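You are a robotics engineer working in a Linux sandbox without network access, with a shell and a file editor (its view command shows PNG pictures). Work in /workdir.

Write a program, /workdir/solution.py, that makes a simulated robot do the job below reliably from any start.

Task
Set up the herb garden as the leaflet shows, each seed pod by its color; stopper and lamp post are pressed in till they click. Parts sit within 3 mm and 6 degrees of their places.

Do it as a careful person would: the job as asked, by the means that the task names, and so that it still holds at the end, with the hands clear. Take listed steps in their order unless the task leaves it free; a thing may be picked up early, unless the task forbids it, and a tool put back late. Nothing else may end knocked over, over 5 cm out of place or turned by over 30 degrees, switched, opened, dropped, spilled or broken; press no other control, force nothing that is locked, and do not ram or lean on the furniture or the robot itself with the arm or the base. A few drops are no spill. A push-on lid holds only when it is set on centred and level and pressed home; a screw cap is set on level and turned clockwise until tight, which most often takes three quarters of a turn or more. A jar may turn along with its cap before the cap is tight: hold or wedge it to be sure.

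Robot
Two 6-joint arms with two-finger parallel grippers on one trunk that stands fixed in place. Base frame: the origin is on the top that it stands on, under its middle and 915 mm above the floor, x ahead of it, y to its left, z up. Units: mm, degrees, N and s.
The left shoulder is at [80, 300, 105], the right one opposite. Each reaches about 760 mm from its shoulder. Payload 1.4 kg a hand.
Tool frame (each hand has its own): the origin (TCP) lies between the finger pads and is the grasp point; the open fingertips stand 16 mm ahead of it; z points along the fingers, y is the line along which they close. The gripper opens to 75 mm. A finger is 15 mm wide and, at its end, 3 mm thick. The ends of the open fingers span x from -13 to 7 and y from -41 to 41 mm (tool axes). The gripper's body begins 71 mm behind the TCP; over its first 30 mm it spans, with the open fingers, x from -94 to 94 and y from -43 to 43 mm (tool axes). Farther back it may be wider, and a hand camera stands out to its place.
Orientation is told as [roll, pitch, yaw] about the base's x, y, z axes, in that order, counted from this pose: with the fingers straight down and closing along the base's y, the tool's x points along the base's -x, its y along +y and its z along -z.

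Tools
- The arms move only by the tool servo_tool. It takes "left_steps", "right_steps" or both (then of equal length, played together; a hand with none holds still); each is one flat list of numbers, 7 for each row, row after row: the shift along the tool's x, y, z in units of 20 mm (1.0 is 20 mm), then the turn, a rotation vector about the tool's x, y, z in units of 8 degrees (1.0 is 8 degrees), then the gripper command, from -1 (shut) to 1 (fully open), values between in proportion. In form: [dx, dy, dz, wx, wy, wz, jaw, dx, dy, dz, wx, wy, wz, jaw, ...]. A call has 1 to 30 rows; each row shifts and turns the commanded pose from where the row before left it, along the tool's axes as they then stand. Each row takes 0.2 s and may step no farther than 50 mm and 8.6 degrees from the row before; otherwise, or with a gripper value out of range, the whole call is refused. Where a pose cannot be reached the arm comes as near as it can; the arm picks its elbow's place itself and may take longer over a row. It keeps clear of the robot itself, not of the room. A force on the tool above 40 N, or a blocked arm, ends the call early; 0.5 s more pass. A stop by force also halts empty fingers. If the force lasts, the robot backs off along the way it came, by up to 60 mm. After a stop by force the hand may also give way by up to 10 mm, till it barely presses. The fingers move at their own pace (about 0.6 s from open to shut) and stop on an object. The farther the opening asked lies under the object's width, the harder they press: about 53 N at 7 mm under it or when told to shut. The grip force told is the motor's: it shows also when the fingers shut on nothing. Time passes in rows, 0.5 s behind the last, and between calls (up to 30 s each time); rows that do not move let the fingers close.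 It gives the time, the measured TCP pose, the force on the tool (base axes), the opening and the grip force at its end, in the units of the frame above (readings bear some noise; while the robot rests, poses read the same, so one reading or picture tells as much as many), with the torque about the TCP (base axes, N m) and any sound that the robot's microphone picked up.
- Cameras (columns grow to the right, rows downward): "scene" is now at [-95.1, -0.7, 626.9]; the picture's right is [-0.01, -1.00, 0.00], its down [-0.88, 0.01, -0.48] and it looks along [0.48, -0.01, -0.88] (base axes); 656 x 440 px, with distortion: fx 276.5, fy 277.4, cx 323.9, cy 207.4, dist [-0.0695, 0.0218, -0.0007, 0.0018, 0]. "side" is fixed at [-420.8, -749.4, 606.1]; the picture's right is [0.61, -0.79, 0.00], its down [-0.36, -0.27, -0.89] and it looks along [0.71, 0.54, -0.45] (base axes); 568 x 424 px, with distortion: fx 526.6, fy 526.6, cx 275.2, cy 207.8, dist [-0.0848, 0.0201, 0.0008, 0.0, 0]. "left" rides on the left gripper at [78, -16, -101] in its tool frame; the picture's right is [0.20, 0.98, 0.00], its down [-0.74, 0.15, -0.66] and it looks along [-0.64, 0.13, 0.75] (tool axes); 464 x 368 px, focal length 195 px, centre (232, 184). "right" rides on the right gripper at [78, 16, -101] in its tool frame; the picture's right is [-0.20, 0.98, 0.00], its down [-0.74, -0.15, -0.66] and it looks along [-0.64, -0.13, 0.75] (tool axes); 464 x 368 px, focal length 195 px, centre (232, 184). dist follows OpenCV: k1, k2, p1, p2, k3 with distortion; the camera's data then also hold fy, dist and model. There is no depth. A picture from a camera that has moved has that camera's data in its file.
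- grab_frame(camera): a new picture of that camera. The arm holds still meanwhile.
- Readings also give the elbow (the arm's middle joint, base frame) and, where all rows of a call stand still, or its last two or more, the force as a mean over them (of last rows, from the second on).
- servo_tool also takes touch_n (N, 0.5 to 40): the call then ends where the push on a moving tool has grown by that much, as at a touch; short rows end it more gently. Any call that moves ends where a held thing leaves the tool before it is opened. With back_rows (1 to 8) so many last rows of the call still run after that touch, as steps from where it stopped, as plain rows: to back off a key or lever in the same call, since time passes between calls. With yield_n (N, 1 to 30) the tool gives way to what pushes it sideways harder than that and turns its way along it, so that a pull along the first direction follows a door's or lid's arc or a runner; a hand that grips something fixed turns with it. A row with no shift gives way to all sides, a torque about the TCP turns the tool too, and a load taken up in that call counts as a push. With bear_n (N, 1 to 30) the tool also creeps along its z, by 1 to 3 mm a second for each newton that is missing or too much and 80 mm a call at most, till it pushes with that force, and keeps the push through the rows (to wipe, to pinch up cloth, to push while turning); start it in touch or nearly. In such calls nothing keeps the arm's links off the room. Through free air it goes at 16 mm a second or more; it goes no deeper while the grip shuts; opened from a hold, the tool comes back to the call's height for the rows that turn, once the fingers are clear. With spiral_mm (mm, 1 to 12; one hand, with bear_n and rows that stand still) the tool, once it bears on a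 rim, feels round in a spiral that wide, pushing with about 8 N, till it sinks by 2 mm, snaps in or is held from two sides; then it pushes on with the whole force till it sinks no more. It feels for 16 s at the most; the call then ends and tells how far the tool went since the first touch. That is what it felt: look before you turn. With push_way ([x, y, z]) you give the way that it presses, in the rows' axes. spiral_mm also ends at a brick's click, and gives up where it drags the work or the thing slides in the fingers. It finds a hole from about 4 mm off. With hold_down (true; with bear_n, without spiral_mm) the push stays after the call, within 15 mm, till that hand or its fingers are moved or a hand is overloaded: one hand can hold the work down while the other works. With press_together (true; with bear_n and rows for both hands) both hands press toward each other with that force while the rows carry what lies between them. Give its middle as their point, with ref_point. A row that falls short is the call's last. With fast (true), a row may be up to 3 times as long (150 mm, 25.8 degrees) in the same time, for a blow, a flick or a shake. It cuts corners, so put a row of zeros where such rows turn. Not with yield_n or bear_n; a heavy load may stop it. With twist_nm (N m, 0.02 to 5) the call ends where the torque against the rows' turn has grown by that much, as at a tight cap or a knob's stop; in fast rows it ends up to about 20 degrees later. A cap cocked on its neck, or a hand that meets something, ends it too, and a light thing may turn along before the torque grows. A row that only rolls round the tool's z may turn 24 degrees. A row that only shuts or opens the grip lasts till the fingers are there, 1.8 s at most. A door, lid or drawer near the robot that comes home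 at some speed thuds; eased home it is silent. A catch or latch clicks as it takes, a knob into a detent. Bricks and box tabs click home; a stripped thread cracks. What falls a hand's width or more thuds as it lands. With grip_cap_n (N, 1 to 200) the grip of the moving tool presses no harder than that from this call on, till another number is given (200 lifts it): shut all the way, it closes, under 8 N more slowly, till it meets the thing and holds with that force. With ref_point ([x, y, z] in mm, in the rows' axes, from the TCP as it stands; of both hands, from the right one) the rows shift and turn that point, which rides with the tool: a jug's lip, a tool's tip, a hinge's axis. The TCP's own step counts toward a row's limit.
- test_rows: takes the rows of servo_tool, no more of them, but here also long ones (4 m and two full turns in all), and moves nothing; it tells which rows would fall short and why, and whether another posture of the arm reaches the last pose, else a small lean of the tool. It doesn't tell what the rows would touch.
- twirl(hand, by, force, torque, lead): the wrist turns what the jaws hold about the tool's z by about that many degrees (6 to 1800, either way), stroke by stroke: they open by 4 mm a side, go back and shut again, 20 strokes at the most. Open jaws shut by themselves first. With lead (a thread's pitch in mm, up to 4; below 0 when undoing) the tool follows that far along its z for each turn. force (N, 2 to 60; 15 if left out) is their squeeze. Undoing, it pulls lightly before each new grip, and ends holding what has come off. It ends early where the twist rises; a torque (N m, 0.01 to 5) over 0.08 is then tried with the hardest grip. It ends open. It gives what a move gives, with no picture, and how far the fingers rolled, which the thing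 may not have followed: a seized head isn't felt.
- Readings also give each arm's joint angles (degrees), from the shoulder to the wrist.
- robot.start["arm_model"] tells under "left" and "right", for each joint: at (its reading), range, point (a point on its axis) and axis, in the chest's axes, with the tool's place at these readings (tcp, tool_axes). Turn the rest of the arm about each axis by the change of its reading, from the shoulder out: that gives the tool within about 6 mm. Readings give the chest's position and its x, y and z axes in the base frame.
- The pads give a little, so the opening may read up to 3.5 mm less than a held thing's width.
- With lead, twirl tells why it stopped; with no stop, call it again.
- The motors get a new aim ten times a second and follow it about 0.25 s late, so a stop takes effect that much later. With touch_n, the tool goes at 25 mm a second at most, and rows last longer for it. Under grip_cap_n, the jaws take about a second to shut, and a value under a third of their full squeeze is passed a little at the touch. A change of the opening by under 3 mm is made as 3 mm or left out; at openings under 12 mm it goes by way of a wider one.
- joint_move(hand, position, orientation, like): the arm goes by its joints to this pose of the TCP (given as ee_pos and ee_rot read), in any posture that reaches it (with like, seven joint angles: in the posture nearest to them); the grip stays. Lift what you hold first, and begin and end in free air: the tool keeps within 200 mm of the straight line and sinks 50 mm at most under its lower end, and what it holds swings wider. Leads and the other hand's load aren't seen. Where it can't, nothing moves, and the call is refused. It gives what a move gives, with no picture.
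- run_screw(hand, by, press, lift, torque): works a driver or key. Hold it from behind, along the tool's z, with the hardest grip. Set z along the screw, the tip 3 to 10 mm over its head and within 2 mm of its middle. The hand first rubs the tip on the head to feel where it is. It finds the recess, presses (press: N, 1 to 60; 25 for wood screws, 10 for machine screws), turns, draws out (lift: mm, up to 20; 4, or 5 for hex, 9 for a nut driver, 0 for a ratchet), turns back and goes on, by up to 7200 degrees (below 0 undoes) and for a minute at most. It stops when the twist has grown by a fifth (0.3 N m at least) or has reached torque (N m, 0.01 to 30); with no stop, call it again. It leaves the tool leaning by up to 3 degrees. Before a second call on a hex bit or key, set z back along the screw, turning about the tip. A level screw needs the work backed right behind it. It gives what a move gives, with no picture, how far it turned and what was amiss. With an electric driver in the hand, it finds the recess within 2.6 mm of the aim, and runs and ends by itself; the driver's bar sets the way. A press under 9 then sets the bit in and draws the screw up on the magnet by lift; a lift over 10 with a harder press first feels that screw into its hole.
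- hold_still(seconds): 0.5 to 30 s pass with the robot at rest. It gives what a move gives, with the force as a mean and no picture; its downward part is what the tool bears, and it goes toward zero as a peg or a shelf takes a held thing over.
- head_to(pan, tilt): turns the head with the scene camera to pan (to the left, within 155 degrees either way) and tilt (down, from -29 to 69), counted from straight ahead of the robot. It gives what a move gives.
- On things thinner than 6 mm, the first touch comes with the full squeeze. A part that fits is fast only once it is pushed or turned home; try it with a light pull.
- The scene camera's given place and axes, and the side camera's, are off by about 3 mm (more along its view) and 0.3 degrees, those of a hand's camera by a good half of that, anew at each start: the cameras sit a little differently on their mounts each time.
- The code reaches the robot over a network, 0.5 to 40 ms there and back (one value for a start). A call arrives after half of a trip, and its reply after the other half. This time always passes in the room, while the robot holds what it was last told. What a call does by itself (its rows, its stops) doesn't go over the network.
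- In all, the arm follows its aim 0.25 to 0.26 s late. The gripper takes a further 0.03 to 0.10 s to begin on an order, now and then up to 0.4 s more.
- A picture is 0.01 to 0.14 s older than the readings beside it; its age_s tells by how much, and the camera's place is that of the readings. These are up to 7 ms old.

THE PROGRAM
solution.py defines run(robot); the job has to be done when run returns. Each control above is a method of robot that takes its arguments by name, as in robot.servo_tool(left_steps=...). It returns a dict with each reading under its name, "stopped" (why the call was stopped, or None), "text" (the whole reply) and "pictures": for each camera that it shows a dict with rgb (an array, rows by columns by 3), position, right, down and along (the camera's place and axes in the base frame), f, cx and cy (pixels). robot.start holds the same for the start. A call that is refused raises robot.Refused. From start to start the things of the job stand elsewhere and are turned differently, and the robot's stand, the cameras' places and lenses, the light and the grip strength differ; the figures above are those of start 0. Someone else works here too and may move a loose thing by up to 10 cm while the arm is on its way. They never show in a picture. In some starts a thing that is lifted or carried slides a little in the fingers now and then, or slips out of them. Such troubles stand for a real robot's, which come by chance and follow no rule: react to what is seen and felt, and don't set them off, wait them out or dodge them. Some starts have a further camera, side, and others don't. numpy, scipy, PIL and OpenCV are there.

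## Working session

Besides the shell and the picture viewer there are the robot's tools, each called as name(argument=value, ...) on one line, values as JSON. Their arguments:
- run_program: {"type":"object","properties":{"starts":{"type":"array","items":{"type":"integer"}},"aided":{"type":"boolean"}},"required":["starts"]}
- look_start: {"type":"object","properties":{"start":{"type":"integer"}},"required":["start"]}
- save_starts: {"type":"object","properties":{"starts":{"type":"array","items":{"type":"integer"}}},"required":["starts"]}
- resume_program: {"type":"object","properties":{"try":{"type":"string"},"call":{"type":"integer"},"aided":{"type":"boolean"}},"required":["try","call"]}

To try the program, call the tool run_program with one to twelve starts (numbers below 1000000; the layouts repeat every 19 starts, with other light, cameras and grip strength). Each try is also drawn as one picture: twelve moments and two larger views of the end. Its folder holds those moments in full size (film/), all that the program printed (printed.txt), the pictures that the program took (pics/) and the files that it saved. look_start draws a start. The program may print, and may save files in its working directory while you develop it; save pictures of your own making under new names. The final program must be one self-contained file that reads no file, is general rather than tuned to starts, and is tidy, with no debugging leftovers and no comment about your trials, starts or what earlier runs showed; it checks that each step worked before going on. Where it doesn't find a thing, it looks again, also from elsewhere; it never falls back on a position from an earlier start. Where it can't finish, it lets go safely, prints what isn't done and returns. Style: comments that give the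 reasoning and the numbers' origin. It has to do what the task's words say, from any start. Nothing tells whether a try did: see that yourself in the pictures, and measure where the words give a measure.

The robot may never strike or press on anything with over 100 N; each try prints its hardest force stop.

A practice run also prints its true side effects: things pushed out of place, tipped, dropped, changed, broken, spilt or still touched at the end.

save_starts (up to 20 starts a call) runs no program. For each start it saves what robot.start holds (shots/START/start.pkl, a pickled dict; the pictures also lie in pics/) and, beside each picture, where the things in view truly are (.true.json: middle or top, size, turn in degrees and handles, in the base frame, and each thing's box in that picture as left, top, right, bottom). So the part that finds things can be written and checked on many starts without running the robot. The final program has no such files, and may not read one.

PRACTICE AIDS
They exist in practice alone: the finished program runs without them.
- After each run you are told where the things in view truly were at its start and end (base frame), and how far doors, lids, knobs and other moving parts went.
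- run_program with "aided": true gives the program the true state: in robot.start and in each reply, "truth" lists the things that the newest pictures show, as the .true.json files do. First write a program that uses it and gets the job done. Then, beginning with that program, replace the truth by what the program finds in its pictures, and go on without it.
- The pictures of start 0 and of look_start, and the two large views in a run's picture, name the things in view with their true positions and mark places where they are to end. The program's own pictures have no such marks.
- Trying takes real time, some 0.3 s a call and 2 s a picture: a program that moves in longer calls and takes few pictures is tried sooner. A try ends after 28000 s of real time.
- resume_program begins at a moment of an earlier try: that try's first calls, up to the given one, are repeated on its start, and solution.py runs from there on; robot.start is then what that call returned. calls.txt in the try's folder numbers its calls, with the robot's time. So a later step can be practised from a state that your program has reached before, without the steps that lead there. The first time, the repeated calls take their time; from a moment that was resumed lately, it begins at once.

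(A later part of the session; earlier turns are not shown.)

```bash
cd /workdir && cat src/c_view.py src/d_world.py
```

```text
# ------------------------------------------------------------------ pictures

# Colours in View.image's channels, less the counter's colour, which takes out the
# exposure and the colour cast. They are medians over pictures under many lights.
TONES = {'white': (0, -.09, -.14), 'black': (-1.2, -.05, -.12), 'slate': (-.6, -.06, -.12),
         'steel': (-.2, -.02, -.1), 'glass': (-.2, -.02, -.1), 'mat': (-.35, -.22, -.02),
         'wood': (-.32, .22, .32), 'teal': (-.63, -.73, -.49), 'orange': (-.36, .35, .38),
         'green': (-.76, -.5, .13), 'red': (-.95, .87, .36), 'yellow': (-.33, .12, .65),
         'purple': (-.74, .33, -.33), 'blue': (-.7, -.36, -.51)}


def blurred(image, sigma):
    return cv2.GaussianBlur(image, (0, 0), sigma)


class View:
    """A picture, prepared for finding edges and colours. Points are in the camera's frame."""

    def __init__(self, picture):
        self.told = from_axes(picture['position'], [picture['right'], picture['down'], picture['along']])
        self.focal = np.array([picture['f'], picture.get('fy', picture['f'])])
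        self.centre = np.array([picture['cx'], picture['cy']]) - .5
        self.dist = picture.get('dist')
        self.rgb = picture['rgb']
        self.size = np.array(self.rgb.shape[1::-1])
        # Logarithms make an edge equally strong in sun and shade. The three channels
        # are lightness, red against green, and yellow against blue.
        logs = np.log(blurred(self.rgb.astype(np.float32), .6) + 25)
        self.image = logs @ np.array([[.3, 1, .4], [.5, -1, .4], [.2, 0, -.8]], np.float32)
        self.counter = None  # the counter's colour, once it has been read off
        self.maps = {}

    def pixels(self, points):
        x, y = (points[..., i] / np.maximum(points[..., 2], 1) for i in (0, 1))
        if self.dist is not None:
            k1, k2, p1, p2, _ = self.dist
            r2 = np.minimum(x * x + y * y, 4)
            gain = 1 + k1 * r2 + k2 * r2 * r2
            x, y = (x * gain + 2 * p1 * x * y + p2 * (r2 + 2 * x * x),
                    y * gain + 2 * p2 * x * y + p1 * (r2 + 2 * y * y))
        return np.stack([x, y], -1) * self.focal + self.centre

    def shows(self, points):
        pixels = self.pixels(points)
        return ((pixels > 4) & (pixels < self.size - 5)).all(-1) & (points[..., 2] > 20)

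    def lookup(self, pixels):
        """Row and column of the nearest pixels, to index a map with."""
        index = np.clip(pixels + .5, 0, self.size - 1).astype(int)
        return index[..., 1], index[..., 0]

    def edge_map(self, blur):
        """How clearly an edge faces each of eight ways at each pixel; 0 on speckle."""
        if blur not in self.maps:
            image = blurred(self.image, blur / 2)
            dx, dy = (cv2.Sobel(image, -1, *way) * max(1, blur / 2) / 8 for way in ((1, 0), (0, 1)))
            rise = np.array([length(dx * np.cos(a) + dy * np.sin(a)) for a in np.arange(8) * np.pi / 8], np.float32)
            rise -= np.roll(rise, 4, 0)
            self.maps[blur] = np.array([blurred(layer / (abs(layer) + .04), blur * .7) for layer in rise])
        return self.maps[blur]

    def tone_map(self, tone):
        """How well each pixel has a colour, from 0 to 1. Strong colours vary more."""
        if tone not in self.maps:
            mean = np.array(TONES[tone])
            spread = np.array([.35, 0, 0]) + np.array([0, 1, 1]) * (.07 + .25 * length(mean[1:]))
            self.maps[tone] = np.exp(-length((self.image - self.counter - mean) / spread) ** 2 / 2)
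        return self.maps[tone]

    def likeness(self, outline, pixels, blur):
        """How much the picture looks like each point of an outline put at these pixels."""
        way = np.round(np.arctan2(outline.normals[:, 1], outline.normals[:, 0]) * 8 / np.pi).astype(int) % 8
        score = self.edge_map(blur)[(way, *self.lookup(pixels))]
        for tone in set(outline.tones) - {''}:
            own = outline.tones == tone
            step = (1 + blur) * outline.normals[own]
            inside, outside = (self.tone_map(tone)[self.lookup(pixels[..., own, :] + way * step)] for way in (-1, 1))
            score[..., own] = score[..., own] * (.4 + .6 * inside) + .5 * (inside - outside) + .3 * (inside - .5)
        return score

    def crossings(self, outline, reach):
        """Offsets and strengths of the edges that cross the normals of an outline."""
        offsets = np.arange(-reach - 1, reach + 1.01, .5)
        normals, profile = outline.normals[:, None], 0
        for aside in (-1.2, 0, 1.2):
            grid = outline.pixels[:, None] + offsets[:, None] * normals + aside * normals[..., ::-1] * (1, -1)
            profile += cv2.remap(self.image, grid.astype(np.float32), None, cv2.INTER_CUBIC,
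                                 borderMode=cv2.BORDER_REPLICATE) / 3
        change = profile[:, 2:] - profile[:, :-2]
        rise = length(change) * (change[..., 0] * outline.shades[:, None] <= 0)
        before, here, after = rise[:, :-2], rise[:, 1:-1], rise[:, 2:]
        peak = (here > before) & (here >= after) & (here > .015)
        # A parabola through three samples places the peak between them.
        places = offsets[2:-2] + (before - after) / 4 / np.where(peak, before - 2 * here + after, -1)
        return places, np.where(peak, here / (here + .05), 0)


class Outline:
    """The edges of a shape that a camera can see, at a pose in the camera's frame."""

    def __init__(self, view, blocks, pose, screens=()):
        eye = inv(pose)[:3, 3]
        columns = []
        for block in blocks:
            points, along, out, shades = block.outline(eye)
            keep = np.ones(len(points), bool)
            for other in blocks:
                if other.solid and other is not block and not (block.hole and other.holds(block)):
                    keep &= ~behind(other.planes, eye, points, 1.5 + 2 * other.bevel)
            extra = np.full(len(points), block.spacing), np.full(len(points), block.tone or '', 'U8')
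            columns.append([column[keep] for column in (points, along, out, shades, *extra)])
        self.view = view
        self.points, self.along, self.out, self.shades, self.spacings, self.tones = map(np.concatenate, zip(*columns))
        self.place(pose)
        self.whole = self.weights.sum()
        if screens:
            self.keep(in_sight(view, screens, at(pose, self.points)))
            self.place(pose)

    def keep(self, chosen):
        for name in ('points', 'along', 'out', 'shades', 'spacings', 'tones'):
            setattr(self, name, getattr(self, name)[chosen])

    def place(self, pose):
        """Projects the points, and notes how their pixels move with a step of the pose."""
        seen = at(pose, self.points)
        self.pixels = self.view.pixels(seen)
        shift = np.stack([(self.view.pixels(seen + .1 * axis) - self.pixels) / .1 for axis in pose[:3, :3].T], -1)
        self.motion = np.concatenate([shift, np.radians(np.cross(self.points[:, None], shift))], -1)
        along, out = ((shift @ way[..., None])[..., 0] for way in (self.along, self.out))
        across = unit(along)[:, ::-1] * (1, -1)
        self.normals = across * np.sign((across * out).sum(1))[:, None]
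        # Points less than 3 pixels apart tell much the same, so they share one weight.
        self.weights = np.minimum(length(along) * self.spacings / 3, 1)


def in_sight(view, screens, points):
    """Which points are in the picture and not hidden. A screen is (planes, depth)."""
    clear = view.shows(points)
    for planes, depth in screens:
        clear[clear] = ~behind(planes, np.zeros(3), points[clear], depth)
    return clear


# ----------------------------------------------------------------- the world

def spreads(shift, height, tilt, yaw):
    return np.array([shift, shift, height, tilt, tilt, yaw], float)


class Node:
    """A frame whose pose within its parent is estimated: a thing, a hand or a camera."""

    def __init__(self, name, slot, parent, local):
        self.name, self.slot, self.parent, self.local = name, slot, parent, local
        self.blocks = SHAPES.get(name, [])
        self.round = name.split()[-1] in ('pod', 'dome', 'stopper', 'dipstick')
        self.located = False
        self.basis = np.eye(6)  # turns the node's six unknowns into a step of its pose

    def shift(self, step):
        self.local = self.local @ nudge(step)

    @property
    def pose(self):
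        return self.local if self.parent is None else self.parent.pose @ self.local

    @property
    def place(self):
        return self.pose[:3, 3]

    @property
    def lineage(self):
        return [self] + (self.parent.lineage if self.parent else [])

    @property
    def radius(self):
        return max(length(block.rim).max() for block in self.blocks)


class Joints(Node):
    """An arm's tool frame. Its six unknowns are the errors of the joints' readings."""

    def __init__(self, name, slot, parent, local):
        super().__init__(name, slot, parent, local)
        self.arm, self.errors, self.read = None, np.zeros(6), local

    def shift(self, step):
        self.errors = self.errors + step
        self.local, jacobian, _ = self.arm.forward(self.arm.joints + self.errors)
        self.basis = np.kron(np.eye(2), self.local[:3, :3].T) @ jacobian


class Estimate:
    """A Kalman filter over a tree of frames. Its state is a small step of each."""

    def __init__(self):
        self.nodes, self.covariance = [], np.zeros((0, 0))

    def add(self, name, parent=None, local=np.eye(4), spread=np.zeros(6), kind=Node):
        count = len(self.covariance)
        self.nodes.append(kind(name, slice(count, count + 6), parent, local))
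        self.covariance = np.pad(self.covariance, (0, 6))
        self.loosen(self.nodes[-1], spread)
        return self.nodes[-1]

    def loosen(self, node, spread, axes=np.eye(4)):
        """Admits that a node may have moved, along axes given in its own frame."""
        step = adjoint(axes) * spread
        self.covariance[node.slot, node.slot] += step @ step.T

    def fade(self, node, share):
        """Keeps only a share of what is known of a node's step from its parent."""
        node.local = nudge(share * six(node.local))
        self.covariance[node.slot] *= share
        self.covariance[:, node.slot] *= share

    def put(self, node, parent, local, spread):
        """Forgets a node's pose and begins anew."""
        self.fade(node, 0)
        node.parent, node.local, node.located = parent, local, True
        self.loosen(node, spread)

    def relative(self, node, other):
        """How the state moves a node against another, in the node's own axes."""
        rows, back = np.zeros((6, len(self.covariance))), inv(node.pose)
        for sign, chain in ((1, node.lineage), (-1, other.lineage if other else [])):
            for link in chain:
                rows[:, link.slot] += sign * adjoint(back @ link.pose) @ link.basis
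        return rows

    def doubt(self, node, other):
        """The standard deviations of a node's pose against another."""
        rows = self.relative(node, other)
        return np.sqrt(np.diag(rows @ self.covariance @ rows.T).clip(0))

    def attach(self, node, parent):
        """From now on a node rides with another."""
        change = np.eye(len(self.covariance))
        change[node.slot] = self.relative(node, parent)
        self.covariance = change @ self.covariance @ change.T
        node.parent, node.local = parent, inv(parent.pose) @ node.pose if parent else node.pose

    def update(self, rows, noise, information, evidence):
        """Takes in evidence on rows @ state + noise, given in information form."""
        prior = rows @ self.covariance @ rows.T + noise
        gain = self.covariance @ rows.T @ inv(np.eye(len(rows)) + information @ prior)
        step = gain @ evidence
        self.covariance -= gain @ information @ rows @ self.covariance
        self.covariance = (self.covariance + self.covariance.T) / 2
        for node in self.nodes:
            node.shift(step[node.slot])

    def constrain(self, node, other, local, spread):
        """Takes in that a node has about this pose in another's frame."""
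        information = np.diag(1 / np.square(spread))
        offset = six(inv(node.pose) @ (other.pose if other else np.eye(4)) @ local)
        self.update(self.relative(node, other), np.zeros((6, 6)), information, information @ offset)


class World(Estimate):
    """Where the things, hands and cameras are, as far as the pictures have shown."""

    def __init__(self, start, arms):
        super().__init__()
        self.arms, self.random = arms, np.random.default_rng(0)
        self.told, self.cameras, self.hands, self.counter = {}, {}, {}, {}
        self.told['scene'] = self.add('told')
        # The cameras' errors are the ones that the robot's description gives.
        self.cameras['scene'] = self.add('camera', self.told['scene'], spread=spreads(2.5, 4, .3, .3))
        self.mounts = {}
        for side, arm in arms.items():
            # A hand's error has a lasting part and a part that changes with the posture.
            self.told[side] = self.add('joints', None, arm.pose, np.array([.7, .7, .7, 1.5, 1.5, 1.5]), Joints)
            self.told[side].arm = arm
            lasting = self.add('twist', self.told[side], spread=spreads(2.5, 2.5, 1.5, 2))
            self.hands[side] = self.add('hand', lasting, spread=self.SWAY)
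            self.mounts[side] = inv(arm.read) @ View(start['pictures'][side]).told
            self.cameras[side] = self.add('camera', self.hands[side], self.mounts[side], spreads(1.4, 2.2, .2, .2))
        self.things = [self.add(name) for name in [*SHAPES, *['dome'] * 4]]

    SWAY = spreads(2, 2, .5, .5)

    def __getitem__(self, name):
        return next(thing for thing in self.things if thing.name == name)

    @property
    def known(self):
        return [thing for thing in self.things if thing.located]

    def follow_arms(self):
        """Takes over the arms' readings. A hand's error drifts as the arm travels."""
        for side, arm in self.arms.items():
            way = six(inv(self.told[side].read) @ arm.pose)
            self.told[side].read = arm.pose
            self.told[side].shift(0)
            share = np.exp(-(length(way[:3]) + 4 * length(way[3:])) / 400)
            self.fade(self.hands[side], share)
            self.loosen(self.hands[side], self.SWAY * np.sqrt(1 - share ** 2))

    def joints_for(self, side, poses):
        """The joint angles to be read when a hand truly has these poses, and the misses."""
        arm, told = self.arms[side], self.told[side]
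        poses = poses @ inv(self.hands[side].pose) @ told.pose
        return arm.solve(arm.forward(arm.solve(poses, spare=-3)[0] - told.errors)[0])

    def hand_at(self, side, joints):
        """Where a hand truly is at these joint angles."""
        told = self.told[side]
        return self.arms[side].forward(joints + told.errors)[0] @ inv(told.pose) @ self.hands[side].pose

    def open(self, camera, picture):
        """Makes a view of a picture, and notes where its camera was."""
        view = View(picture)
        view.camera, view.name = self.cameras[camera], camera
        if camera == 'scene':
            self.told[camera].local = view.told
            self.loosen(view.camera, spreads(.2, .2, .03, .03))
        else:
            self.arms[camera].settle(view.told @ inv(self.mounts[camera]))
        self.follow_arms()
        bare = np.mgrid[0:450:15, -600:600:15, :1].reshape(3, -1).T.astype(float)
        for thing in self.known:
            bare = bare[thing.blocks[0].distance(at(inv(thing.pose), bare)) > 15]
        bare = at(inv(view.camera.pose), bare)
        bare = bare[in_sight(view, self.screens(view), bare)]
        if len(bare) > 60 or camera not in self.counter:
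            self.counter[camera] = np.median(view.image[view.lookup(view.pixels(bare))], 0)
        view.counter = self.counter[camera]
        return view

    def robot_hulls(self, side):
        """Corners of the convex pieces of an arm, in the base frame."""
        arm, hand = self.arms[side], self.hands[side].pose
        pivots = arm.forward(arm.joints)[2]
        ball = unit(np.array([way for way in itertools.product((-1., 0, 1), repeat=3) if any(way)]))
        links = [np.vstack([pivots[a] + radius * ball, pivots[b] + radius * ball])
                 for a, b, radius in ((0, 2, 55), (2, 3, 45), (3, 5, 45))]
        return [at(hand, hull) for hull in hand_hulls(arm.width, side)] + links

    def screens(self, view, apart=None):
        """What may hide things in a view, as planes in the camera's frame."""
        eye, found = view.camera.pose, []
        for side in self.arms:
            for hull in self.robot_hulls(side):
                planes = ConvexHull(at(inv(eye), hull)).equations * (1, 1, 1, -1)
                planes[:, 3] += 2  # the hull's own edge must not be taken for a thing's
                if (planes[:, 3] < 0).any():  # else the camera is inside it
                    found.append((planes, 0))
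        for thing in self.known:
            pose = inv(eye) @ thing.pose
            for block in thing.blocks:
                if block.solid and thing is not apart:
                    normals = block.planes[:, :3] @ pose[:3, :3].T
                    found.append((np.c_[normals, block.planes[:, 3] + normals @ pose[:3, 3]], 1.5 + 2 * block.bevel))
        return found

    def outline(self, view, thing):
        return Outline(view, thing.blocks, inv(view.camera.pose) @ thing.pose, self.screens(view, thing))

    def observe(self, view):
        """Fits all things in a view. Returns how well each one that should show does."""
        tank = self['tank']
        loose = [thing for thing in self.known if self.doubt(thing, tank)[:2].max() > 3 or thing.parent in self.hands.values()]
        settled = [thing for thing in self.known if thing not in loose]
        scores = self.align(view, settled)
        if scores and max(scores.values()) < FAINT and view.name != 'scene':
            # Perhaps the hand is farther off than thought.
            covariance = self.covariance.copy()
            self.loosen(self.hands[view.name], 2 * self.SWAY)
            scores = self.align(view, settled)
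            if max(scores.values(), default=0) < FAINT:
                self.covariance = covariance
        for thing in sorted(loose, key=lambda thing: -thing.radius):
            scores.update(self.align(view, [thing]))
        return scores

    def align(self, view, things, again=True):
        """Fits the outlines of things to a view's edges, and learns from those that fit."""
        outlines = {thing: self.outline(view, thing) for thing in things}
        outlines = {thing: line for thing, line in outlines.items() if line.weights.sum() > max(5, line.whole / 10)}
        if not outlines:
            return {}
        poses = [inv(view.camera.pose) @ thing.pose for thing in outlines]
        lines = list(outlines.values())
        # Each thing has seven unknowns: a step of its pose, and how far its edges seem
        # to lie outside it, as blur and glare make them do. A fit is never perfect, so
        # each view adds an error of its own, of about a tenth of a pixel.
        rows = np.vstack([np.pad(self.relative(thing, view.camera), ((0, 1), (0, 0))) for thing in outlines])
        noise = np.diag(np.concatenate([[*[.08 + .1 * pose[2, 3] / view.focal[0]] * 3, .1, .1, .1, .25]
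                                        for pose in poses]) ** 2)
        prior = rows @ self.covariance @ rows.T + noise
        steps = self.guess(view, lines, prior)
        moved = max(length(line.motion @ step[:6]).mean() for line, step in zip(lines, steps))
        for width in (1.8, 1.2, .8):
            information, evidence = np.zeros_like(prior), np.zeros_like(steps)
            matches = []
            for line, pose, step in zip(lines, poses, steps):
                line.place(pose @ nudge(step[:6]))
                slope = np.c_[(line.normals[:, None] @ line.motion)[:, 0], np.ones(len(line.points))]
                places, strengths = view.crossings(line, round(2 * width) + 1)
                matches.append((slope, places + (slope[:, :6] @ step[:6])[:, None], strengths))
            for _ in range(4):
                for i, (line, (slope, places, strengths)) in enumerate(zip(lines, matches)):
                    misses = places - (slope @ steps[i])[:, None]
                    pull = strengths / (1 + (misses / width) ** 2) ** 2
                    best = np.arange(len(pull)), pull.argmax(1)
                    weights = line.weights * pull[best]
                    # An edge is placed to 0.3 pixels, but a long one no better than 40 points.
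                    weights *= min(1, 40 / max(weights.sum(), 1)) / .3 ** 2
                    information[7 * i:7 * i + 7, 7 * i:7 * i + 7] = slope.T @ (weights[:, None] * slope)
                    evidence[i] = slope.T @ (weights * places[best])
                steps = (prior @ np.linalg.solve(np.eye(len(prior)) + information @ prior, evidence.ravel())).reshape(-1, 7)
        scores = {thing: float(np.average(view.likeness(line, line.pixels, 1), weights=line.weights))
                  for thing, line in outlines.items()}
        if np.average(list(scores.values()), weights=[line.weights.sum() for line in lines]) < CLEAR and len(lines) > 1:
            return dict.fromkeys(scores, 0.)  # the few that seem to fit do so by chance
        trusted = np.repeat([score > FAINT for score in scores.values()], 7)
        covariance = self.covariance.copy()
        self.update(rows, noise, information * trusted, evidence.ravel() * trusted)
        if again and moved > 3:
            # What hides what has changed with so long a step: fit once more from here.
            self.covariance = covariance
            return self.align(view, things, again=False)
        return scores

    def guess(self, view, lines, prior):
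        """The steps that put outlines roughly on their edges, found by trying many."""
        sizes, ways = np.linalg.eigh(prior)
        root = ways * np.sqrt(sizes.clip(0))
        stride = 1 + sum(len(line.points) for line in lines) // 400
        motions = [line.motion @ root[7 * i:7 * i + 6] for i, line in enumerate(lines)]
        # Only the few ways that shift pixels noticeably need to be tried.
        flow = np.concatenate(motions).reshape(-1, len(root))
        shifts, ways = np.linalg.eigh(flow.T @ flow / len(flow) * 2)
        ways = ways[:, shifts > .4 ** 2][:, -6:]
        if not ways.size:
            return np.zeros((len(lines), 7))
        reach = np.sqrt(shifts[-ways.shape[1]:])
        tries = self.random.normal(size=(int(np.clip(150 * np.prod(reach.clip(1)), 150, 2500)), len(reach))) * 1.3
        tries[0] = 0
        for blur in (3, 2, 1, 1):
            if blur == 1 or reach[-1] > blur:
                score = -(tries ** 2).sum(1) / 2
                total = sum(line.weights.sum() for line in lines)
                for line, motion in zip(lines, motions):
                    pixels = line.pixels + np.moveaxis(motion @ ways @ tries.T, -1, 0)
                    score += view.likeness(line, pixels, blur) @ line.weights * min(1.5, 60 / total)
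                best = tries[np.argsort(-score)[:8]]
                jitter = self.random.normal(size=(30, *best.shape)) * np.minimum(.6 * blur / reach, .5)
                tries = np.vstack([best, *(best + jitter)])
        return (root @ ways @ best[0]).reshape(-1, 7)

    def support(self, places):
        """The height at which a loose thing stands at each of these places."""
        heights = np.zeros(len(places))
        for name, height in (('mat', TRAY_TOP), ('board', TRAY_TOP)):
            tray = self[name]
            if tray.located:
                heights[tray.blocks[0].distance(at(inv(tray.pose), np.c_[places[:, :2], 3 + 0 * heights])) < 0] = height
        return heights

    def search(self, view, thing, centre, reach, yaw=0, swing=90):
        """The likeliest upright pose of a thing within reach of a place, and its score."""
        back = inv(view.camera.pose)
        scale = length(at(back, centre)) / view.focal[0]  # mm a pixel
        coarse = int(np.clip(thing.radius / scale / 10, 1, 5))
        step = 1.6 * coarse * scale
        turn = 0 if thing.round else min(np.degrees(step / thing.radius), 12)
        grid = np.arange(-reach, reach, step)
        tries = np.array(list(itertools.product(grid, grid, np.arange(-swing, swing, turn) if turn else [0])))
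        tries = tries[length(tries[:, :2]) < reach] + (*centre[:2], yaw)
        jitter = np.array([step, step, turn]) / 2
        others = [other for other in self.known if other is not thing and other.name not in BESIDE]
        for blur in (coarse, (coarse + 1) // 2, 1, 1):
            feet = np.c_[tries[:, :2], self.support(tries) * (thing.name not in ('mat', 'board'))]
            keep = (feet[:, 0] > 100) & (feet[:, 0] < 560) & view.shows(at(back, feet))
            for other in others:
                keep &= other.blocks[0].distance(at(inv(other.pose), feet) * (1, 1, 0) + (0, 0, other.blocks[0].top)) > 6
            tries, feet = tries[keep], feet[keep]
            if not len(tries):
                return None, 0
            # An outline changes slowly with the pose, so tries that lie near share one.
            scores = np.zeros(len(tries))
            _, groups = np.unique(np.round(tries / (.25 * scale * view.focal[0], .25 * scale * view.focal[0], 20)), axis=0, return_inverse=True)
            for group in range(groups.max() + 1):
                chosen = np.flatnonzero(groups == group)
                middle = back @ flat(*feet[chosen].mean(0), tries[chosen, 2].mean())
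                line = Outline(view, thing.blocks, middle)
                line.keep(slice(None, None, 1 + len(line.points) // (60 if blur > 1 else 150)))
                line.place(middle)
                spin = np.exp(1j * np.radians(tries[chosen, 2:])) * (line.points[:, 0] + 1j * line.points[:, 1])
                points = at(back, np.stack(np.broadcast_arrays(spin.real, spin.imag, line.points[:, 2]), -1) + feet[chosen, None])
                scores[chosen] = view.likeness(line, view.pixels(points), blur) * view.shows(points) @ line.weights / line.weights.sum()
            order = np.argsort(-scores)[:25]
            found = flat(*feet[order[0]], tries[order[0], 2]), scores[order[0]]
            tries = np.vstack([tries[order], *(tries[order] + self.random.normal(size=(25, len(order), 3)) * jitter)])
            jitter = jitter / 2
        return found


FAINT, CLEAR = .2, .33
BESIDE = ('mat', 'board')
```

```bash
cd /workdir && cat src/e_arm.py
```

```text
# ---------------------------------------------------------------------- arms

class Arm:
    """One arm's kinematics and motions, in terms of the angles that it reads.

    Each joint is a spring that drags its link against dry friction, so a link stays
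    put while its command is within a band round it. The figures were measured by
    pressing on the counter and by watching small steps with the hand's camera.
    """

    JOINTS = [0, 1, 3, 4, 5, 6]  # the third of the seven told joints does not exist
    STIFFNESS = np.radians([80, 80, 80, 10, 10, 10])  # N m a degree
    BACKLASH = np.array([.15, 0, 0, 0, .1, .1])  # gravity takes it out of the three others

    def __init__(self, robot, side):
        self.robot, self.side = robot, side
        model = robot.start['arm_model'][side]
        chest = from_axes(robot.start['chest position'], robot.start['chest axes'])
        self.zero = np.array(model['at'])[self.JOINTS]
        self.limits = np.array(model['range'])[self.JOINTS].T
        self.axes = unit(np.array(model['axis'])[self.JOINTS]) @ chest[:3, :3].T
        self.pivots = at(chest, np.array(model['point'])[self.JOINTS])
        self.tool = chest @ from_axes(model['tcp'], model['tool_axes'])
        self.twists = np.zeros((6, 4, 4))
        for twist, axis, pivot in zip(self.twists, self.axes, self.pivots):
            twist[:3] = np.c_[skew(axis), np.cross(pivot, axis)]
        self.joints = self.zero
        self.take(robot.start)
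        self.aim = self.read  # the commanded pose, which the rows step on from
        self.jaw, self.push = 1., np.zeros(6)
        # The friction bands' middles and half widths are kept up to date as it moves.
        self.middle, self.band = np.zeros(6), np.array([.45, .9, .8, .7, .8, .55])

    def take(self, reply):
        """Notes the readings of a reply."""
        turn = Rotation.from_euler('xyz', reply[self.side + '_ee_rot'], degrees=True)
        self.settle(frame(reply[self.side + '_ee_pos'], turn.as_rotvec(degrees=True)) @ HAND_DOWN)
        self.width = reply[self.side + '_width']
        self.force = np.array(reply.get(self.side + '_mean force', reply[self.side + '_contact_force']))

    def settle(self, read):
        """Notes the read pose. The motors' angles follow from it finer than they are told."""
        motors = self.solve(read, spare=None)[0]
        self.joints = np.clip(self.joints, motors - self.BACKLASH, motors + self.BACKLASH)
        self.read, self.pose = read, self.forward(self.joints)[0]

    def forward(self, joints):
        """Tool poses, Jacobians and pivots for one set or a stack of joint angles."""
        angle = np.radians(joints - self.zero)[..., None, None]
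        turns = np.eye(4) + np.sin(angle) * self.twists + (1 - np.cos(angle)) * (self.twists @ self.twists)
        links = np.stack(list(itertools.accumulate(np.moveaxis(turns, -3, 0), np.matmul)), -3)
        pose = links[..., 5, :, :] @ self.tool
        axes = (links[..., :3, :3] @ self.axes[..., None])[..., 0]
        pivots = (links[..., :3, :3] @ self.pivots[..., None])[..., 0] + links[..., :3, 3]
        shifts = np.radians(np.cross(axes, pose[..., None, :3, 3] - pivots))
        return pose, np.swapaxes(np.concatenate([shifts, axes], -1), -1, -2), pivots

    def solve(self, poses, spare=2.5):
        """Joint angles for one pose or a stack, and by how much they miss (mm + degrees).

        Each joint keeps spare degrees from its limit, where the place is kept and the
        orientation gives way. Without spare, the posture next to the present one is meant.
        """
        goals = poses.reshape(-1, 4, 4)
        joints = np.tile(self.joints, (len(goals), 1))
        if spare is not None:
            # Start from the elbow-up posture that is turned toward the goal.
            wrists = at(goals, at(inv(self.tool), self.pivots[5])) - self.pivots[0]
            bearing = np.degrees(np.arctan2(wrists[:, 1], wrists[:, 0]))
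            heading = np.degrees(np.arctan2(-goals[:, 0, 1], goals[:, 1, 1]))
            joints[:] = [0, 15, 70, 55, 90, 0]
            joints[:, 0] = bearing * self.axes[0, 2]
            joints[:, 5] = np.clip(wrap(bearing - heading), -100, 100) * (self.axes[5] @ self.tool[:3, 2])
        low, high = (-360, 360) if spare is None else self.limits + [[spare], [-spare]]
        weight = np.array([1, 1, 1, .5, .5, .5])
        for _ in range(40):
            pose, jacobian, _ = self.forward(joints)
            error = six(goals @ inv(pose))
            error[:, :3] = goals[:, :3, 3] - pose[:, :3, 3]
            step = np.zeros_like(joints)
            for _ in range(2):
                free = ~((joints <= low) & (step < 0) | (joints >= high) & (step > 0))
                rows = jacobian * weight[:, None] * free[:, None]
                normal = rows.swapaxes(1, 2) @ rows + 1e-3 * np.eye(6)
                step = np.linalg.solve(normal, rows.swapaxes(1, 2) @ (error * weight)[..., None])[..., 0]
            joints = np.clip(joints + step * 15 / np.maximum(abs(step).max(1), 15)[:, None], low, high)
            if abs(step).max() < .003:
                break
        miss = length(error[:, :3]) + length(error[:, 3:])
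        return joints.reshape(poses.shape[:-2] + (6,)), miss.reshape(poses.shape[:-2])

    def sweep(self, start, end):
        """Joint angles from one posture to another, easing in and out."""
        way = self.forward(np.linspace(start, end, 9))[0]
        steps = six(inv(way[:-1]) @ way[1:])
        count = int(max(length(steps[:, :3]).sum() / 25, length(steps[:, 3:]).sum() / 4.5)) + 2
        share = (1 - np.cos(np.linspace(0, np.pi, count + 1)[1:, None])) / 2
        return start + share * (end - start)

    def follow(self, path, push=None):
        """Moves through joint angles, leading each joint by its friction.

        A joint that is not to move is commanded to the middle of its band, where the
        command's jitter cannot shift it. With push, the springs are wound up as well.
        """
        way, anchor, orders = np.zeros(6), self.joints, []
        for joints in path:
            moved = abs(joints - anchor) > .1
            way, anchor = np.where(moved, np.sign(joints - anchor), way), np.where(moved, joints, anchor)
            orders.append(joints + self.middle + way * self.band)
        if push is not None:
            orders = orders + np.linspace(self.push, push + np.zeros(6), len(path) + 1)[1:]
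        self.push = np.zeros(6) + (0 if push is None else push)
        driven = abs(path[-1] - [self.joints, *path][-4:][0]) > .4
        self.joints = path[-1] - way  # so that the links end trailing their motors
        reply = self.command(self.forward(np.array(orders))[0])
        if push is None and not reply['stopped']:
            short = np.clip(path[-1] - self.joints, -.6, .6) * driven
            self.middle = np.clip(self.middle + .3 * short, -1.5, 1.5)
            self.band = np.clip(self.band + .2 * way * short, .2, 2)
        return reply

    def wind_up(self, point, force):
        """How far the commands must lead the joints for a force at a point of the tool."""
        pose, jacobian, _ = self.forward(self.joints)
        wrench = np.r_[np.degrees(force), np.cross(pose[:3, :3] @ point, force)] / 1000
        return jacobian.T @ wrench / self.STIFFNESS

    def command(self, poses, **options):
        """Sends the commanded pose through these poses, and returns the last reply."""
        rows, aim = [], self.aim
        for pose in [*poses, poses[-1], poses[-1]]:  # two still rows let the arm come to rest
            # A row may step 50 mm and 8.6 degrees at most.
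            way = six(inv(aim) @ pose)
            for left in range(int(max(length(way[:3]) / 48, length(way[3:]) / 8.3)) + 1, 0, -1):
                step = np.round(six(inv(aim) @ pose) / left, 6)
                aim = aim @ nudge(step)
                rows.append([*step[:3] / 20, *step[3:] / 8, self.jaw])
        for first in range(0, len(rows), 30):
            steps = np.ravel(rows[first:first + 30]).tolist()
            reply = self.robot.servo_tool(**{self.side + '_steps': steps}, **options)
            if reply['stopped'] or 'out of reach' in reply['text']:
                self.take(reply)
                self.sync()
                return {**reply, 'stopped': reply['stopped'] or 'out of reach'}
        self.take(reply)
        self.aim = aim
        return reply

    def sync(self):
        """Sets the commanded pose to the read one, where it is not known."""
        self.aim = self.read
        turn = Rotation.from_matrix((self.aim @ HAND_DOWN)[:3, :3]).as_euler('xyz', degrees=True)
        try:
            self.take(self.robot.joint_move(hand=self.side, position=self.aim[:3, 3].tolist(), orientation=turn.tolist()))
        except self.robot.Refused as refusal:
            print('The', self.side, 'arm goes on from where it is:', refusal)

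    def grip(self, opening, **options):
        """Moves the fingers toward an opening in mm, with the arm relaxed."""
        relaxed = self.forward(self.joints + self.middle)[0]
        self.push = np.zeros(6)
        self.command([relaxed])
        self.set_jaw(opening)
        return self.command([relaxed], **options)

    def set_jaw(self, opening):
        """The opening that the fingers take up during the next motion."""
        self.jaw = float(np.clip(opening / 37.5 - 1, -1, 1))
```

```bash
cd /workdir && cat src/f_job.py; cat dev/hook.py build.py
```

```text
# ------------------------------------------------------------------- the job

class Step(NamedTuple):
    """How one part is put in."""
    part: str
    side: str          # the hand on whose side it is laid out
    base: str          # the thing that takes it
    seat: tuple        # where its foot comes to rest in that thing
    entry: float       # how far above the seat it meets the rim
    tilt: tuple        # about its x and y, to dip a corner into the rim
    hold: tuple        # where it is gripped: x, the fingertips' height, the top
    width: float       # between the fingers
    lean: float        # the hand's lean that suits it
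    squeeze: float
    click: bool = False


STEPS = [
    Step('pump', 'left', 'tank', (CRADLE_X, 0, TANK_FLOOR), 6.3, (3, 3.5), (-2, 16, 33.6), 39.5, 22, 40),
    Step('deck', 'left', 'tank', (0, 0, 66.7), 9.3, (2, 3.2), (9, 7, 23), 11, 15, 50),
    Step('dipstick', 'left', 'deck', (*DIPSTICK_HOLE, DECK_TOP - 50), 50, (0, 0), (0, 52, 66), 16, 3, 30),
    Step('stopper', 'left', 'deck', (*STOPPER_HOLE, DECK_TOP - 6.3), 6.3, (0, 0), (0, 11.5, 23), 16, 3, 50, True),
    *(Step(colour + ' pod', 'right', 'deck', (*POD_HOLES[colour], DECK_TOP - POD_RING), POD_RING, (0, 0),
           (0, 35, POD_TOP), 38, 18, 15) for colour in ('purple', 'blue', 'green', 'red', 'yellow')),
    *(Step('dome', 'right', colour + ' pod', (0, 0, POD_FLOOR), POD_TOP - POD_FLOOR, (3, 3),
           (0, 9, 20), 30, 18, 8) for colour in ('purple', 'blue', 'green', 'red', 'yellow')),
    Step('post', 'left', 'tank', (SOCKET_X, 0, 35), 40.5, (4, 6), (0, POST_TOP - 40, POST_TOP), 23, 30, 50, True),
    Step('hood', 'right', 'post', (-SLEEVE_X, 0, POST_TOP - 30), 30, (-3.5, -5), (48, 13, 26.3), 30, 35, 50)]


class Trouble(Exception):
    """A step did not work out."""


def edge_points(corners, spacing=9):
    """Points along the edges of a convex hull."""
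    pairs = {tuple(sorted(pair)) for face in ConvexHull(corners).simplices for pair in itertools.combinations(face, 2)}
    return np.vstack([np.linspace(corners[a], corners[b], int(length(corners[a] - corners[b]) / spacing) + 2)
                      for a, b in sorted(pairs)])


class Gardener:
    def __init__(self, robot):
        self.robot = robot
        self.arms = {side: Arm(robot, side) for side in ('left', 'right')}
        self.world = World(robot.start, self.arms)
        self.done = []

    # ---- seeing

    def look(self, camera):
        """Takes a picture and learns from it. The view's scores tell what showed."""
        view = self.world.open(camera, self.robot.grab_frame(camera=camera)['pictures'][camera])
        view.scores = self.world.observe(view)
        return view

    def spot(self, view, thing, centre, reach, **turn):
        """Searches a view for a thing that stands loose. Returns whether it is found."""
        thing.located = False
        pose, score = self.world.search(view, thing, np.array(centre, float), reach, **turn)
        note('   spot', thing.name, '%.2f' % score, six(pose) if pose is not None else None)
        if score > CLEAR:
            if thing.round:
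                pose = flat(*pose[:3, 3], self.tray_yaw(thing))
            self.world.put(thing, None, pose, spreads(4, .3, .1, 0 if thing.round else 4))
            thing.located = self.world.align(view, [thing]).get(thing, 0) > FAINT
        return thing.located

    def tray_yaw(self, thing):
        board = self.world['board']
        return yaw_of(board.pose) if board.located else 0

    def survey(self):
        """Finds everything from above, with the arms out of the way."""
        world = self.world
        for side in self.arms:
            self.park(side)
        for side, tray, sign in (('left', world['mat'], 1), ('right', world['board'], -1)):
            self.robot.head_to(pan=24 * sign, tilt=52)
            view = self.look('scene')
            if not world['tank'].located:
                self.spot(view, world['tank'], (300, 0, 0), 300)
            self.spot(view, tray, (300, 380 * sign, 0), 300)
            names = [step.part for step in STEPS if step.side == side]
            for thing in sorted(world.things, key=lambda thing: -thing.radius):
                if thing.name in STANDS and thing.name in names:
                    world.put(thing, tray, flat(*STANDS[thing.name], TRAY_TOP), spreads(.5, .3, .5, 0 if thing.round else 1))
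                elif thing.name in names:
                    self.spot(view, thing, tray.place, 220)
        self.robot.head_to(pan=0, tilt=55)

    # ---- moving

    def hand(self, side):
        self.world.follow_arms()
        return self.world.hands[side].pose

    def held(self, side):
        return [thing for thing in self.world.known if thing.parent is self.world.hands[side]]

    def body(self, side, opening):
        """Points all over a hand and what it holds, in the tool frame."""
        points = [edge_points(hull) for hull in hand_hulls(opening, side)]
        for thing in self.held(side):
            points += [at(thing.local, block.rim[::2] + height * UP)
                       for block in thing.blocks for height in (block.bottom, block.top)]
        return np.vstack(points)

    def clearance(self, poses, points, apart=()):
        """How far points that ride on each of these poses stay from the known things."""
        points = at(poses, points)
        room = points[..., 2].min(-1)
        for thing in self.world.known:
            if thing not in apart and thing.parent not in self.world.hands.values():
                local = at(inv(thing.pose), points)
                for block in thing.blocks:
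                    if block.solid:
                        room = np.minimum(room, block.distance(local).min(-1))
        return room

    def line(self, side, start, end, step):
        """Joint angles that take a hand along a straight line, without its start."""
        way = six(inv(start) @ end)
        count = int(max(length(way[:3]) / step, length(way[3:]) / 4)) + 1
        return self.world.joints_for(side, np.array([start @ nudge(way * (i + 1) / count) for i in range(count)]))[0]

    def glide(self, side, goal, step=8, push=None):
        """Moves a hand straight to a pose."""
        reply = self.arms[side].follow(self.line(side, self.hand(side), goal, step), push)
        note('   glide', six(inv(goal) @ self.hand(side)), self.arms[side].force, reply['stopped'] or '')
        return reply

    def travel(self, side, goal):
        """Takes a hand up, across and down to a pose, as low as is safe."""
        arm, start = self.arms[side], self.hand(side)
        points, plans = self.body(side, arm.width), []
        for height in (0, 120, 150, 180, 220, 260, 300, 340):
            height = max(height, start[2, 3], goal[2, 3])
            up = self.line(side, start, raised(start, height - start[2, 3]), 15)
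            above = raised(goal, height - goal[2, 3])
            across = arm.sweep(up[-1], self.world.joints_for(side, above)[0])
            room = self.clearance(self.world.hand_at(side, across), points).min()
            plans.append((min(room, 18), -height, np.vstack([up, across, self.line(side, above, goal, 12)])))
            if room > 18:
                break
        room, height, path = max(plans, key=lambda plan: plan[:2])
        reply = arm.follow(path)
        note('   travel', side, goal[:3, 3], 'room %.0f at %.0f' % (room, -height), six(inv(goal) @ self.hand(side)), reply['stopped'] or '')
        if reply['stopped']:
            raise Trouble('the arm was stopped on its way: ' + reply['stopped'])

    def around(self, side, bearing, radius):
        """A pose high over everything, at a bearing from an arm's shoulder."""
        place = at(flat(*self.arms[side].pivots[0, :2], yaw=bearing), (radius, 0, 300))
        return hand_pose(place, bearing, 40)

    def park(self, side):
        """Swings an arm out to its side, where it hides nothing from the head's camera."""
        arm, aside = self.arms[side], 105 if side == 'left' else -105
        out = arm.pose[:2, 3] - arm.pivots[0, :2]
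        stops = [self.around(side, np.degrees(np.arctan2(out[1], out[0])), 300),
                 self.around(side, aside, 300), self.around(side, aside, 430)]
        stops = [arm.joints, *arm.solve(np.array(stops))[0]]
        arm.follow(np.vstack([arm.sweep(a, b) for a, b in zip(stops, stops[1:])]))

    # ---- handling a part

    def seat(self, step):
        return self.world[step.base].pose @ flat(*step.seat)

    def plan(self, step, part):
        """Chooses the grip (the hand's pose in the part's frame) and the turn at the seat."""
        side, (x, tip, top) = step.side, step.hold
        turns = np.arange(-90, 91, 15) if part.round else [0]
        spins = turns if part.round and 'pod' not in part.name else [0]
        points = self.body(side, step.width + 2 * GAP)[::2]
        options = []
        for lean in step.lean + np.array([-10, -5, 0, 5, 10, 15, 20]):
            # The middle of what the pads cover lies on the part's middle.
            sine, cosine = np.sin(np.radians(lean)), np.cos(np.radians(lean))
            pad = -1, 0, (8 * sine + 16 * cosine - (top - tip) / 2) / cosine
            grips = np.array([flat(yaw=turn) @ hand_pose((x, 0, (tip + top) / 2), 0, lean) @ inv(frame(pad)) for turn in turns])
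            costs = []
            for pose, rise in ((part.pose, step.entry if part.name in STANDS else 0), (self.seat(step), step.entry)):
                poses = np.array([pose @ grips, raised(pose, min(rise, 40) + 25) @ grips])
                joints, miss = self.world.joints_for(side, poses)
                spare = np.minimum(*(abs(joints - limit) for limit in self.arms[side].limits)).min((0, 2))
                room = self.clearance(poses[0], points, [part, self.world[step.base]] if pose is not part.pose and 'tank' != step.base else [part])
                costs.append(miss.max(0) * 5 + (8 - spare).clip(0) + (8 - room).clip(0) ** 2 / 4 + (joints[0, :, 5] / 50) ** 2)
            for i, j in itertools.product(range(len(turns)), repeat=2):
                if i == j or len(spins) > 1:
                    options.append((costs[0][i] + costs[1][j] + abs(lean - step.lean) / 5, lean, turns[i], turns[j] - turns[i], grips[i]))
        cost, lean, turn, spin, grip = min(options, key=lambda option: option[0])
        note('   plan cost %.1f lean %d turn %d spin %d' % (cost, lean, turn, spin))
        return grip, spin

    def pick(self, step, part):
        side, arm, world = step.side, self.arms[step.side], self.world
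        grip, spin = self.plan(step, part)
        arm.set_jaw(step.width + 2 * GAP + 12)
        clear = max(block.top for block in part.blocks) - step.hold[1] + 20
        self.travel(side, raised(part.pose @ grip, clear + 25))
        world.loosen(part, spreads(1, .1, 0, 0 if part.round else 1))
        view = self.look(side)
        if view.scores.get(part, 0) < FAINT:
            raise Trouble('not where it was')
        arm.set_jaw(step.width + 2 * GAP)
        self.glide(side, raised(part.pose @ grip, clear - 12), 5)
        self.look(side)
        self.glide(side, part.pose @ grip, 3)
        for _ in range(3):
            if length((self.hand(side) - part.pose @ grip)[:3, 3]) > 2:
                self.glide(side, part.pose @ grip, 1)
        arm.grip(0, grip_cap_n=step.squeeze)
        note('   width', arm.width)
        # The closing fingers centre the part and square it up.
        world.loosen(part, np.array([.4, 2, .1, .3, .3, 0 if part.round else 2]), inv(part.pose) @ flat(*part.place, yaw_of(self.hand(side))))
        self.look(side)
        world.attach(part, world.hands[side])
        note('   in hand', six(inv(part.local) @ inv(grip)), world.doubt(part, world.hands[side]))
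        if abs(arm.width - step.width + 1) > 4:
            raise Trouble('the fingers missed it')
        self.glide(side, raised(self.hand(side), 40), 4)
        world.loosen(part, spreads(.15, .15, .2, .1))
        self.look(side)
        return spin

    def offset(self, step, part):
        """The part's pose against its seat, taken at the end that goes in."""
        self.world.follow_arms()
        nose = flat(SLEEVE_X if part.name == 'hood' else 0)
        seat = self.seat(step)
        if part.round:
            seat = seat @ flat(yaw=yaw_of(inv(seat) @ part.pose))
        return six(inv(seat @ nose) @ part.pose @ nose)

    def over(self, step, part, height, outward=0, tilt=0):
        """The hand's pose that holds a part over its seat, moved and tipped away from the shoulder."""
        nose, toward = flat(SLEEVE_X if part.name == 'hood' else 0), AWAY[step.side]
        aside = frame((*outward * toward, height), (*tilt * np.array(step.tilt) * (-toward[1], toward[0]), 0))
        return self.seat(step) @ nose @ aside @ flat(yaw=self.spin) @ inv(part.local @ nose)

    def slide(self, side, poses, step, push=0):
        """Moves a hand through several poses."""
        poses = [self.hand(side), *poses]
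        self.arms[side].follow(np.vstack([self.line(side, a, b, step) for a, b in zip(poses, poses[1:])]), push)

    def place(self, step, part, spin):
        side, arm, world = step.side, self.arms[step.side], self.world
        nose = flat(SLEEVE_X if part.name == 'hood' else 0)
        self.spin = spin
        over = functools.partial(self.over, step, part)
        short = -3 if any(step.tilt) else 0

        def show(tag):
            note('  ', tag, self.offset(step, part), 'sd', world.doubt(part, world[step.base]), arm.force)

        self.travel(side, over(step.entry + 25, short, 1))
        self.look(side)
        if part.name in ('deck', 'post', 'hood'):
            self.look('scene')
        show('hover')
        good = 0
        for attempt in range(6):
            level = step.entry + (4 if part.name == 'deck' else -1)
            self.glide(side, over(level + 16, short, 1), 3)
            self.glide(side, over(level + 9, short, 1), 2)
            self.look(side)
            show('seen')
            self.slide(side, [flat(*world.random.normal(size=2) * 1.2) @ over(level, short, 1)], 1.5)
            show('touch')
            if short:
                push = arm.wind_up((part.local @ nose)[:3, 3], self.seat(step)[:3, :2] @ AWAY[side] * SHOVE)
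                self.slide(side, [over(level - 1.5, 2, 1)], 1, push)
                show('slid')
                self.slide(side, [over(step.entry - 2.5, 1, .6), over(step.entry - 6, 0, 0)], 1, push)
            else:
                if 'pod' in part.name: self.slide(side, [over(step.entry - 6)], 1)
                else:
                    t = self.robot.hold_still(seconds=.5)['t']
                    reply = arm.command([arm.aim] * 3, bear_n=5, spiral_mm=3, push_way=(-arm.aim[2, :3]).tolist())
                    note('spiral took', reply['t'] - t)
                    if not reply['stopped']: arm.sync()
            world.loosen(world['tank'], spreads(1, 0, 0, .4))
            show('sunk')
            self.look(side)
            entered = self.offset(step, part)[2] < step.entry - 2
            show('IN' if entered else 'BLOCKED')
            good += entered
            if entered and good >= REPEAT:
                break
            self.slide(side, [raised(self.hand(side), step.entry + 8 - self.offset(step, part)[2])], 3)
        else:
            raise Trouble('it does not go in')
        while True:
            height = self.offset(step, part)[2]
            goal = max(height - 9, -2.5)
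            self.slide(side, [over(goal)], 1.5)
            show('down')
            if goal < 0 or self.offset(step, part)[2] > goal + 4:
                break
        self.look(side)
        show('seen')
        if step.click:
            for force in (6, 12, 18, 24, 30):
                reply = self.glide(side, raised(self.hand(side), -1), 1, arm.wind_up((part.local @ nose)[:3, 3], -force * UP))
                show('pressed')
                if 'click' in reply['text']:
                    break
            self.look(side)
            show('seen')
        world.attach(part, world[step.base])
        arm.grip(step.width + 2 * GAP)
        world.loosen(part, spreads(1, 1.5, 1, 0 if part.round else 1))
        self.glide(side, raised(self.hand(side), max(block.top for block in part.blocks) - step.hold[1] + 15), 4)
        self.look(side)
        show('released')
        if part.name not in ('post', 'hood'):
            world.put(part, world[step.base], flat(*step.seat), spreads(.5, .3, .2, 0 if part.round else .4))

    def work(self):
        world = self.world
        for arm in self.arms.values(): arm.push = np.zeros(6)
        if not world['tank'].located:
            for arm in self.arms.values():
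                arm.sync()
            self.survey()
        for step in STEPS[len(self.done):]:
            checkpoint(self)
            note('==', step.part, step.base)
            other = 'left' if step.side == 'right' else 'right'
            if abs(self.hand(other)[1, 3]) < 250:
                self.travel(other, self.around(other, 0 if other == 'right' else -10, 230))
            if abs(self.hand(step.side)[1, 3]) > 650:
                self.travel(step.side, self.around(step.side, 60 if step.side == 'left' else -60, 260))
            parts = [thing for thing in world.things if thing.name == step.part and thing not in self.done]
            part = max(parts, key=lambda thing: (thing.located, thing.place[1]))
            if not part.located:
                self.travel(step.side, hand_pose(world['board'].place + (-60, 0, 150), 0, 15))
                self.spot(self.look(step.side), part, world['board'].place, 200)
            spin = self.pick(step, part)
            self.place(step, part, spin)
            self.done.append(part)


GAP = 6
SHOVE = 1.3
AWAY = {'left': np.array([1, -1]), 'right': np.array([1, 1])}
REPEAT = 4


def run(robot):
    Gardener(robot).work()


# ---- development hook (not part of the final program)
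import pickle as _pickle, time as _time, os as _os, traceback as _tb
np.set_printoptions(precision=1, suppress=True, linewidth=170)
_out = None
def note(*a):
    print(*a, file=_out, flush=True)
class _Pk(_pickle.Pickler):
    def persistent_id(s, o):
        if o is REC: return 'robot'
        if isinstance(o, type) and o.__name__ in globals() and globals()[o.__name__] is o and o.__module__ == Gardener.__module__: return 'c:' + o.__name__
        if isinstance(o, Node) and 0: return None
        if type(o) is list and len(o) and type(o[0]) is Block: return 's:' + next(k for k, v in SHAPES.items() if v is o)
    def reducer_override(s, o):
        if type(o).__module__ == Gardener.__module__ and type(o).__name__ in ('Gardener', 'Arm', 'World', 'Node', 'Joints', 'Thing'):
            return object.__new__, (type(o),), o.__dict__
        return NotImplemented
class _Un(_pickle.Unpickler):
    def persistent_load(s, p): return REC if p == 'robot' else globals()[p[2:]] if p[0] == 'c' else SHAPES[p[2:]]
def checkpoint(g, tag=None):
    n = BASE + REC.n
    try:
        with open('state_%d.pkl' % n, 'wb') as f: _Pk(f).dump(g)
    except Exception as e: note('no checkpoint', e)
    note('## call', n, 't %.0f' % (_time.time() - T0))
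    if STOP is not None and len(g.done) >= STOP: raise SystemExit
class _Rec:
    def __init__(s, robot):
        s.r = robot; s.start = robot.start; s.Refused = robot.Refused; s.n = 0; s.truth = None
        s.f = open('log.pkl', 'wb'); s.dump('start', {}, robot.start)
    def dump(s, name, k, r):
        r = dict(r)
        if r.get('pictures'):
            r['pictures'] = {c: {**p, 'rgb': cv2.imencode('.png', p['rgb'])[1]} for c, p in r['pictures'].items()}
        _pickle.dump((name, k, r), s.f); s.f.flush()
    def __getattr__(s, name):
        def call(**k):
            s.n += 1
            r = getattr(s.r, name)(**k); s.dump(name, k, r)
            if name == 'grab_frame': s.truth = r.get('truth')
            extra = [l for l in r['text'].split('\n') if not l.startswith(('t:', 'left_', 'right_', 'chest', 'head pan', 'left joints', 'right joints')) and l]
            if extra and name != 'grab_frame': note('      text:', ' | '.join(extra)[:400])
            return r
        return call
_look = Gardener.look
def _seen(g, camera, *a, **k):
    v = _look(g, camera, *a, **k); n = BASE + REC.n
    note('   look %d %s' % (n, camera), ' '.join('%s %.2f' % (t.name.split()[0], s) for t, s in v.scores.items() if s < .45 or t.parent in g.world.hands.values()))
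    im = cv2.resize(v.rgb[:, :, ::-1], None, fx=3, fy=3, interpolation=cv2.INTER_CUBIC)
    for t in g.world.known:
        for u in g.world.outline(v, t).pixels: cv2.circle(im, tuple(np.round(((u + .5) * 3 - .5) * 16).astype(int)), 14, (255, 0, 255), -1, cv2.LINE_AA, 4)
    _os.makedirs('ov', exist_ok=True); cv2.imwrite('ov/%d.jpg' % n, im if camera == 'scene' else im[::-1, ::-1])
    return v
Gardener.look = _seen
_run = run
def run(robot):
    global _out, REC, T0, BASE
    _out = open('out.txt', 'w'); REC = _Rec(robot); T0 = _time.time(); c = _time.process_time(); BASE = 0
    try:
        if RESUME:
            BASE = int(RESUME.split('_')[-1][:-4]); g = _Un(open(RESUME, 'rb')).load(); g.work()
        else: _run(REC)
    except SystemExit: pass
    except Exception: note(_tb.format_exc()); print(_tb.format_exc()[-400:])
    finally: print('calls', REC.n, 'real %.0f cpu %.0f' % (_time.time() - T0, _time.process_time() - c))
#!/usr/bin/env python
# build.py [final] [stop=N] [resume=RUN:CALL]
import sys,glob,re
opt=dict(a.split('=') if '=' in a else (a,1) for a in sys.argv[1:])
s=''.join(open(f).read() for f in sorted(glob.glob('/workdir/src/[a-z]_*.py')))
if 'final' in opt:
    s=''.join(l for l in s.splitlines(True) if not re.match(r'\s*(note|checkpoint|show)\(',l))
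else:
    res=None
    if 'resume' in opt:
        r,c=opt['resume'].split(':');res=glob.glob('/workdir/runs/%s*'%r)[0]+'/state_%s.pkl'%c
    s+=open('/workdir/dev/hook.py').read()+'STOP=%s\nRESUME=%r\n'%(opt.get('stop'),res)
    if 'exp' in opt: s+=open('/workdir/dev/%s.py'%opt['exp']).read()
open('/workdir/solution.py','w').write(s);compile(s,'solution.py','exec');print(len(s.splitlines()),'lines')
```

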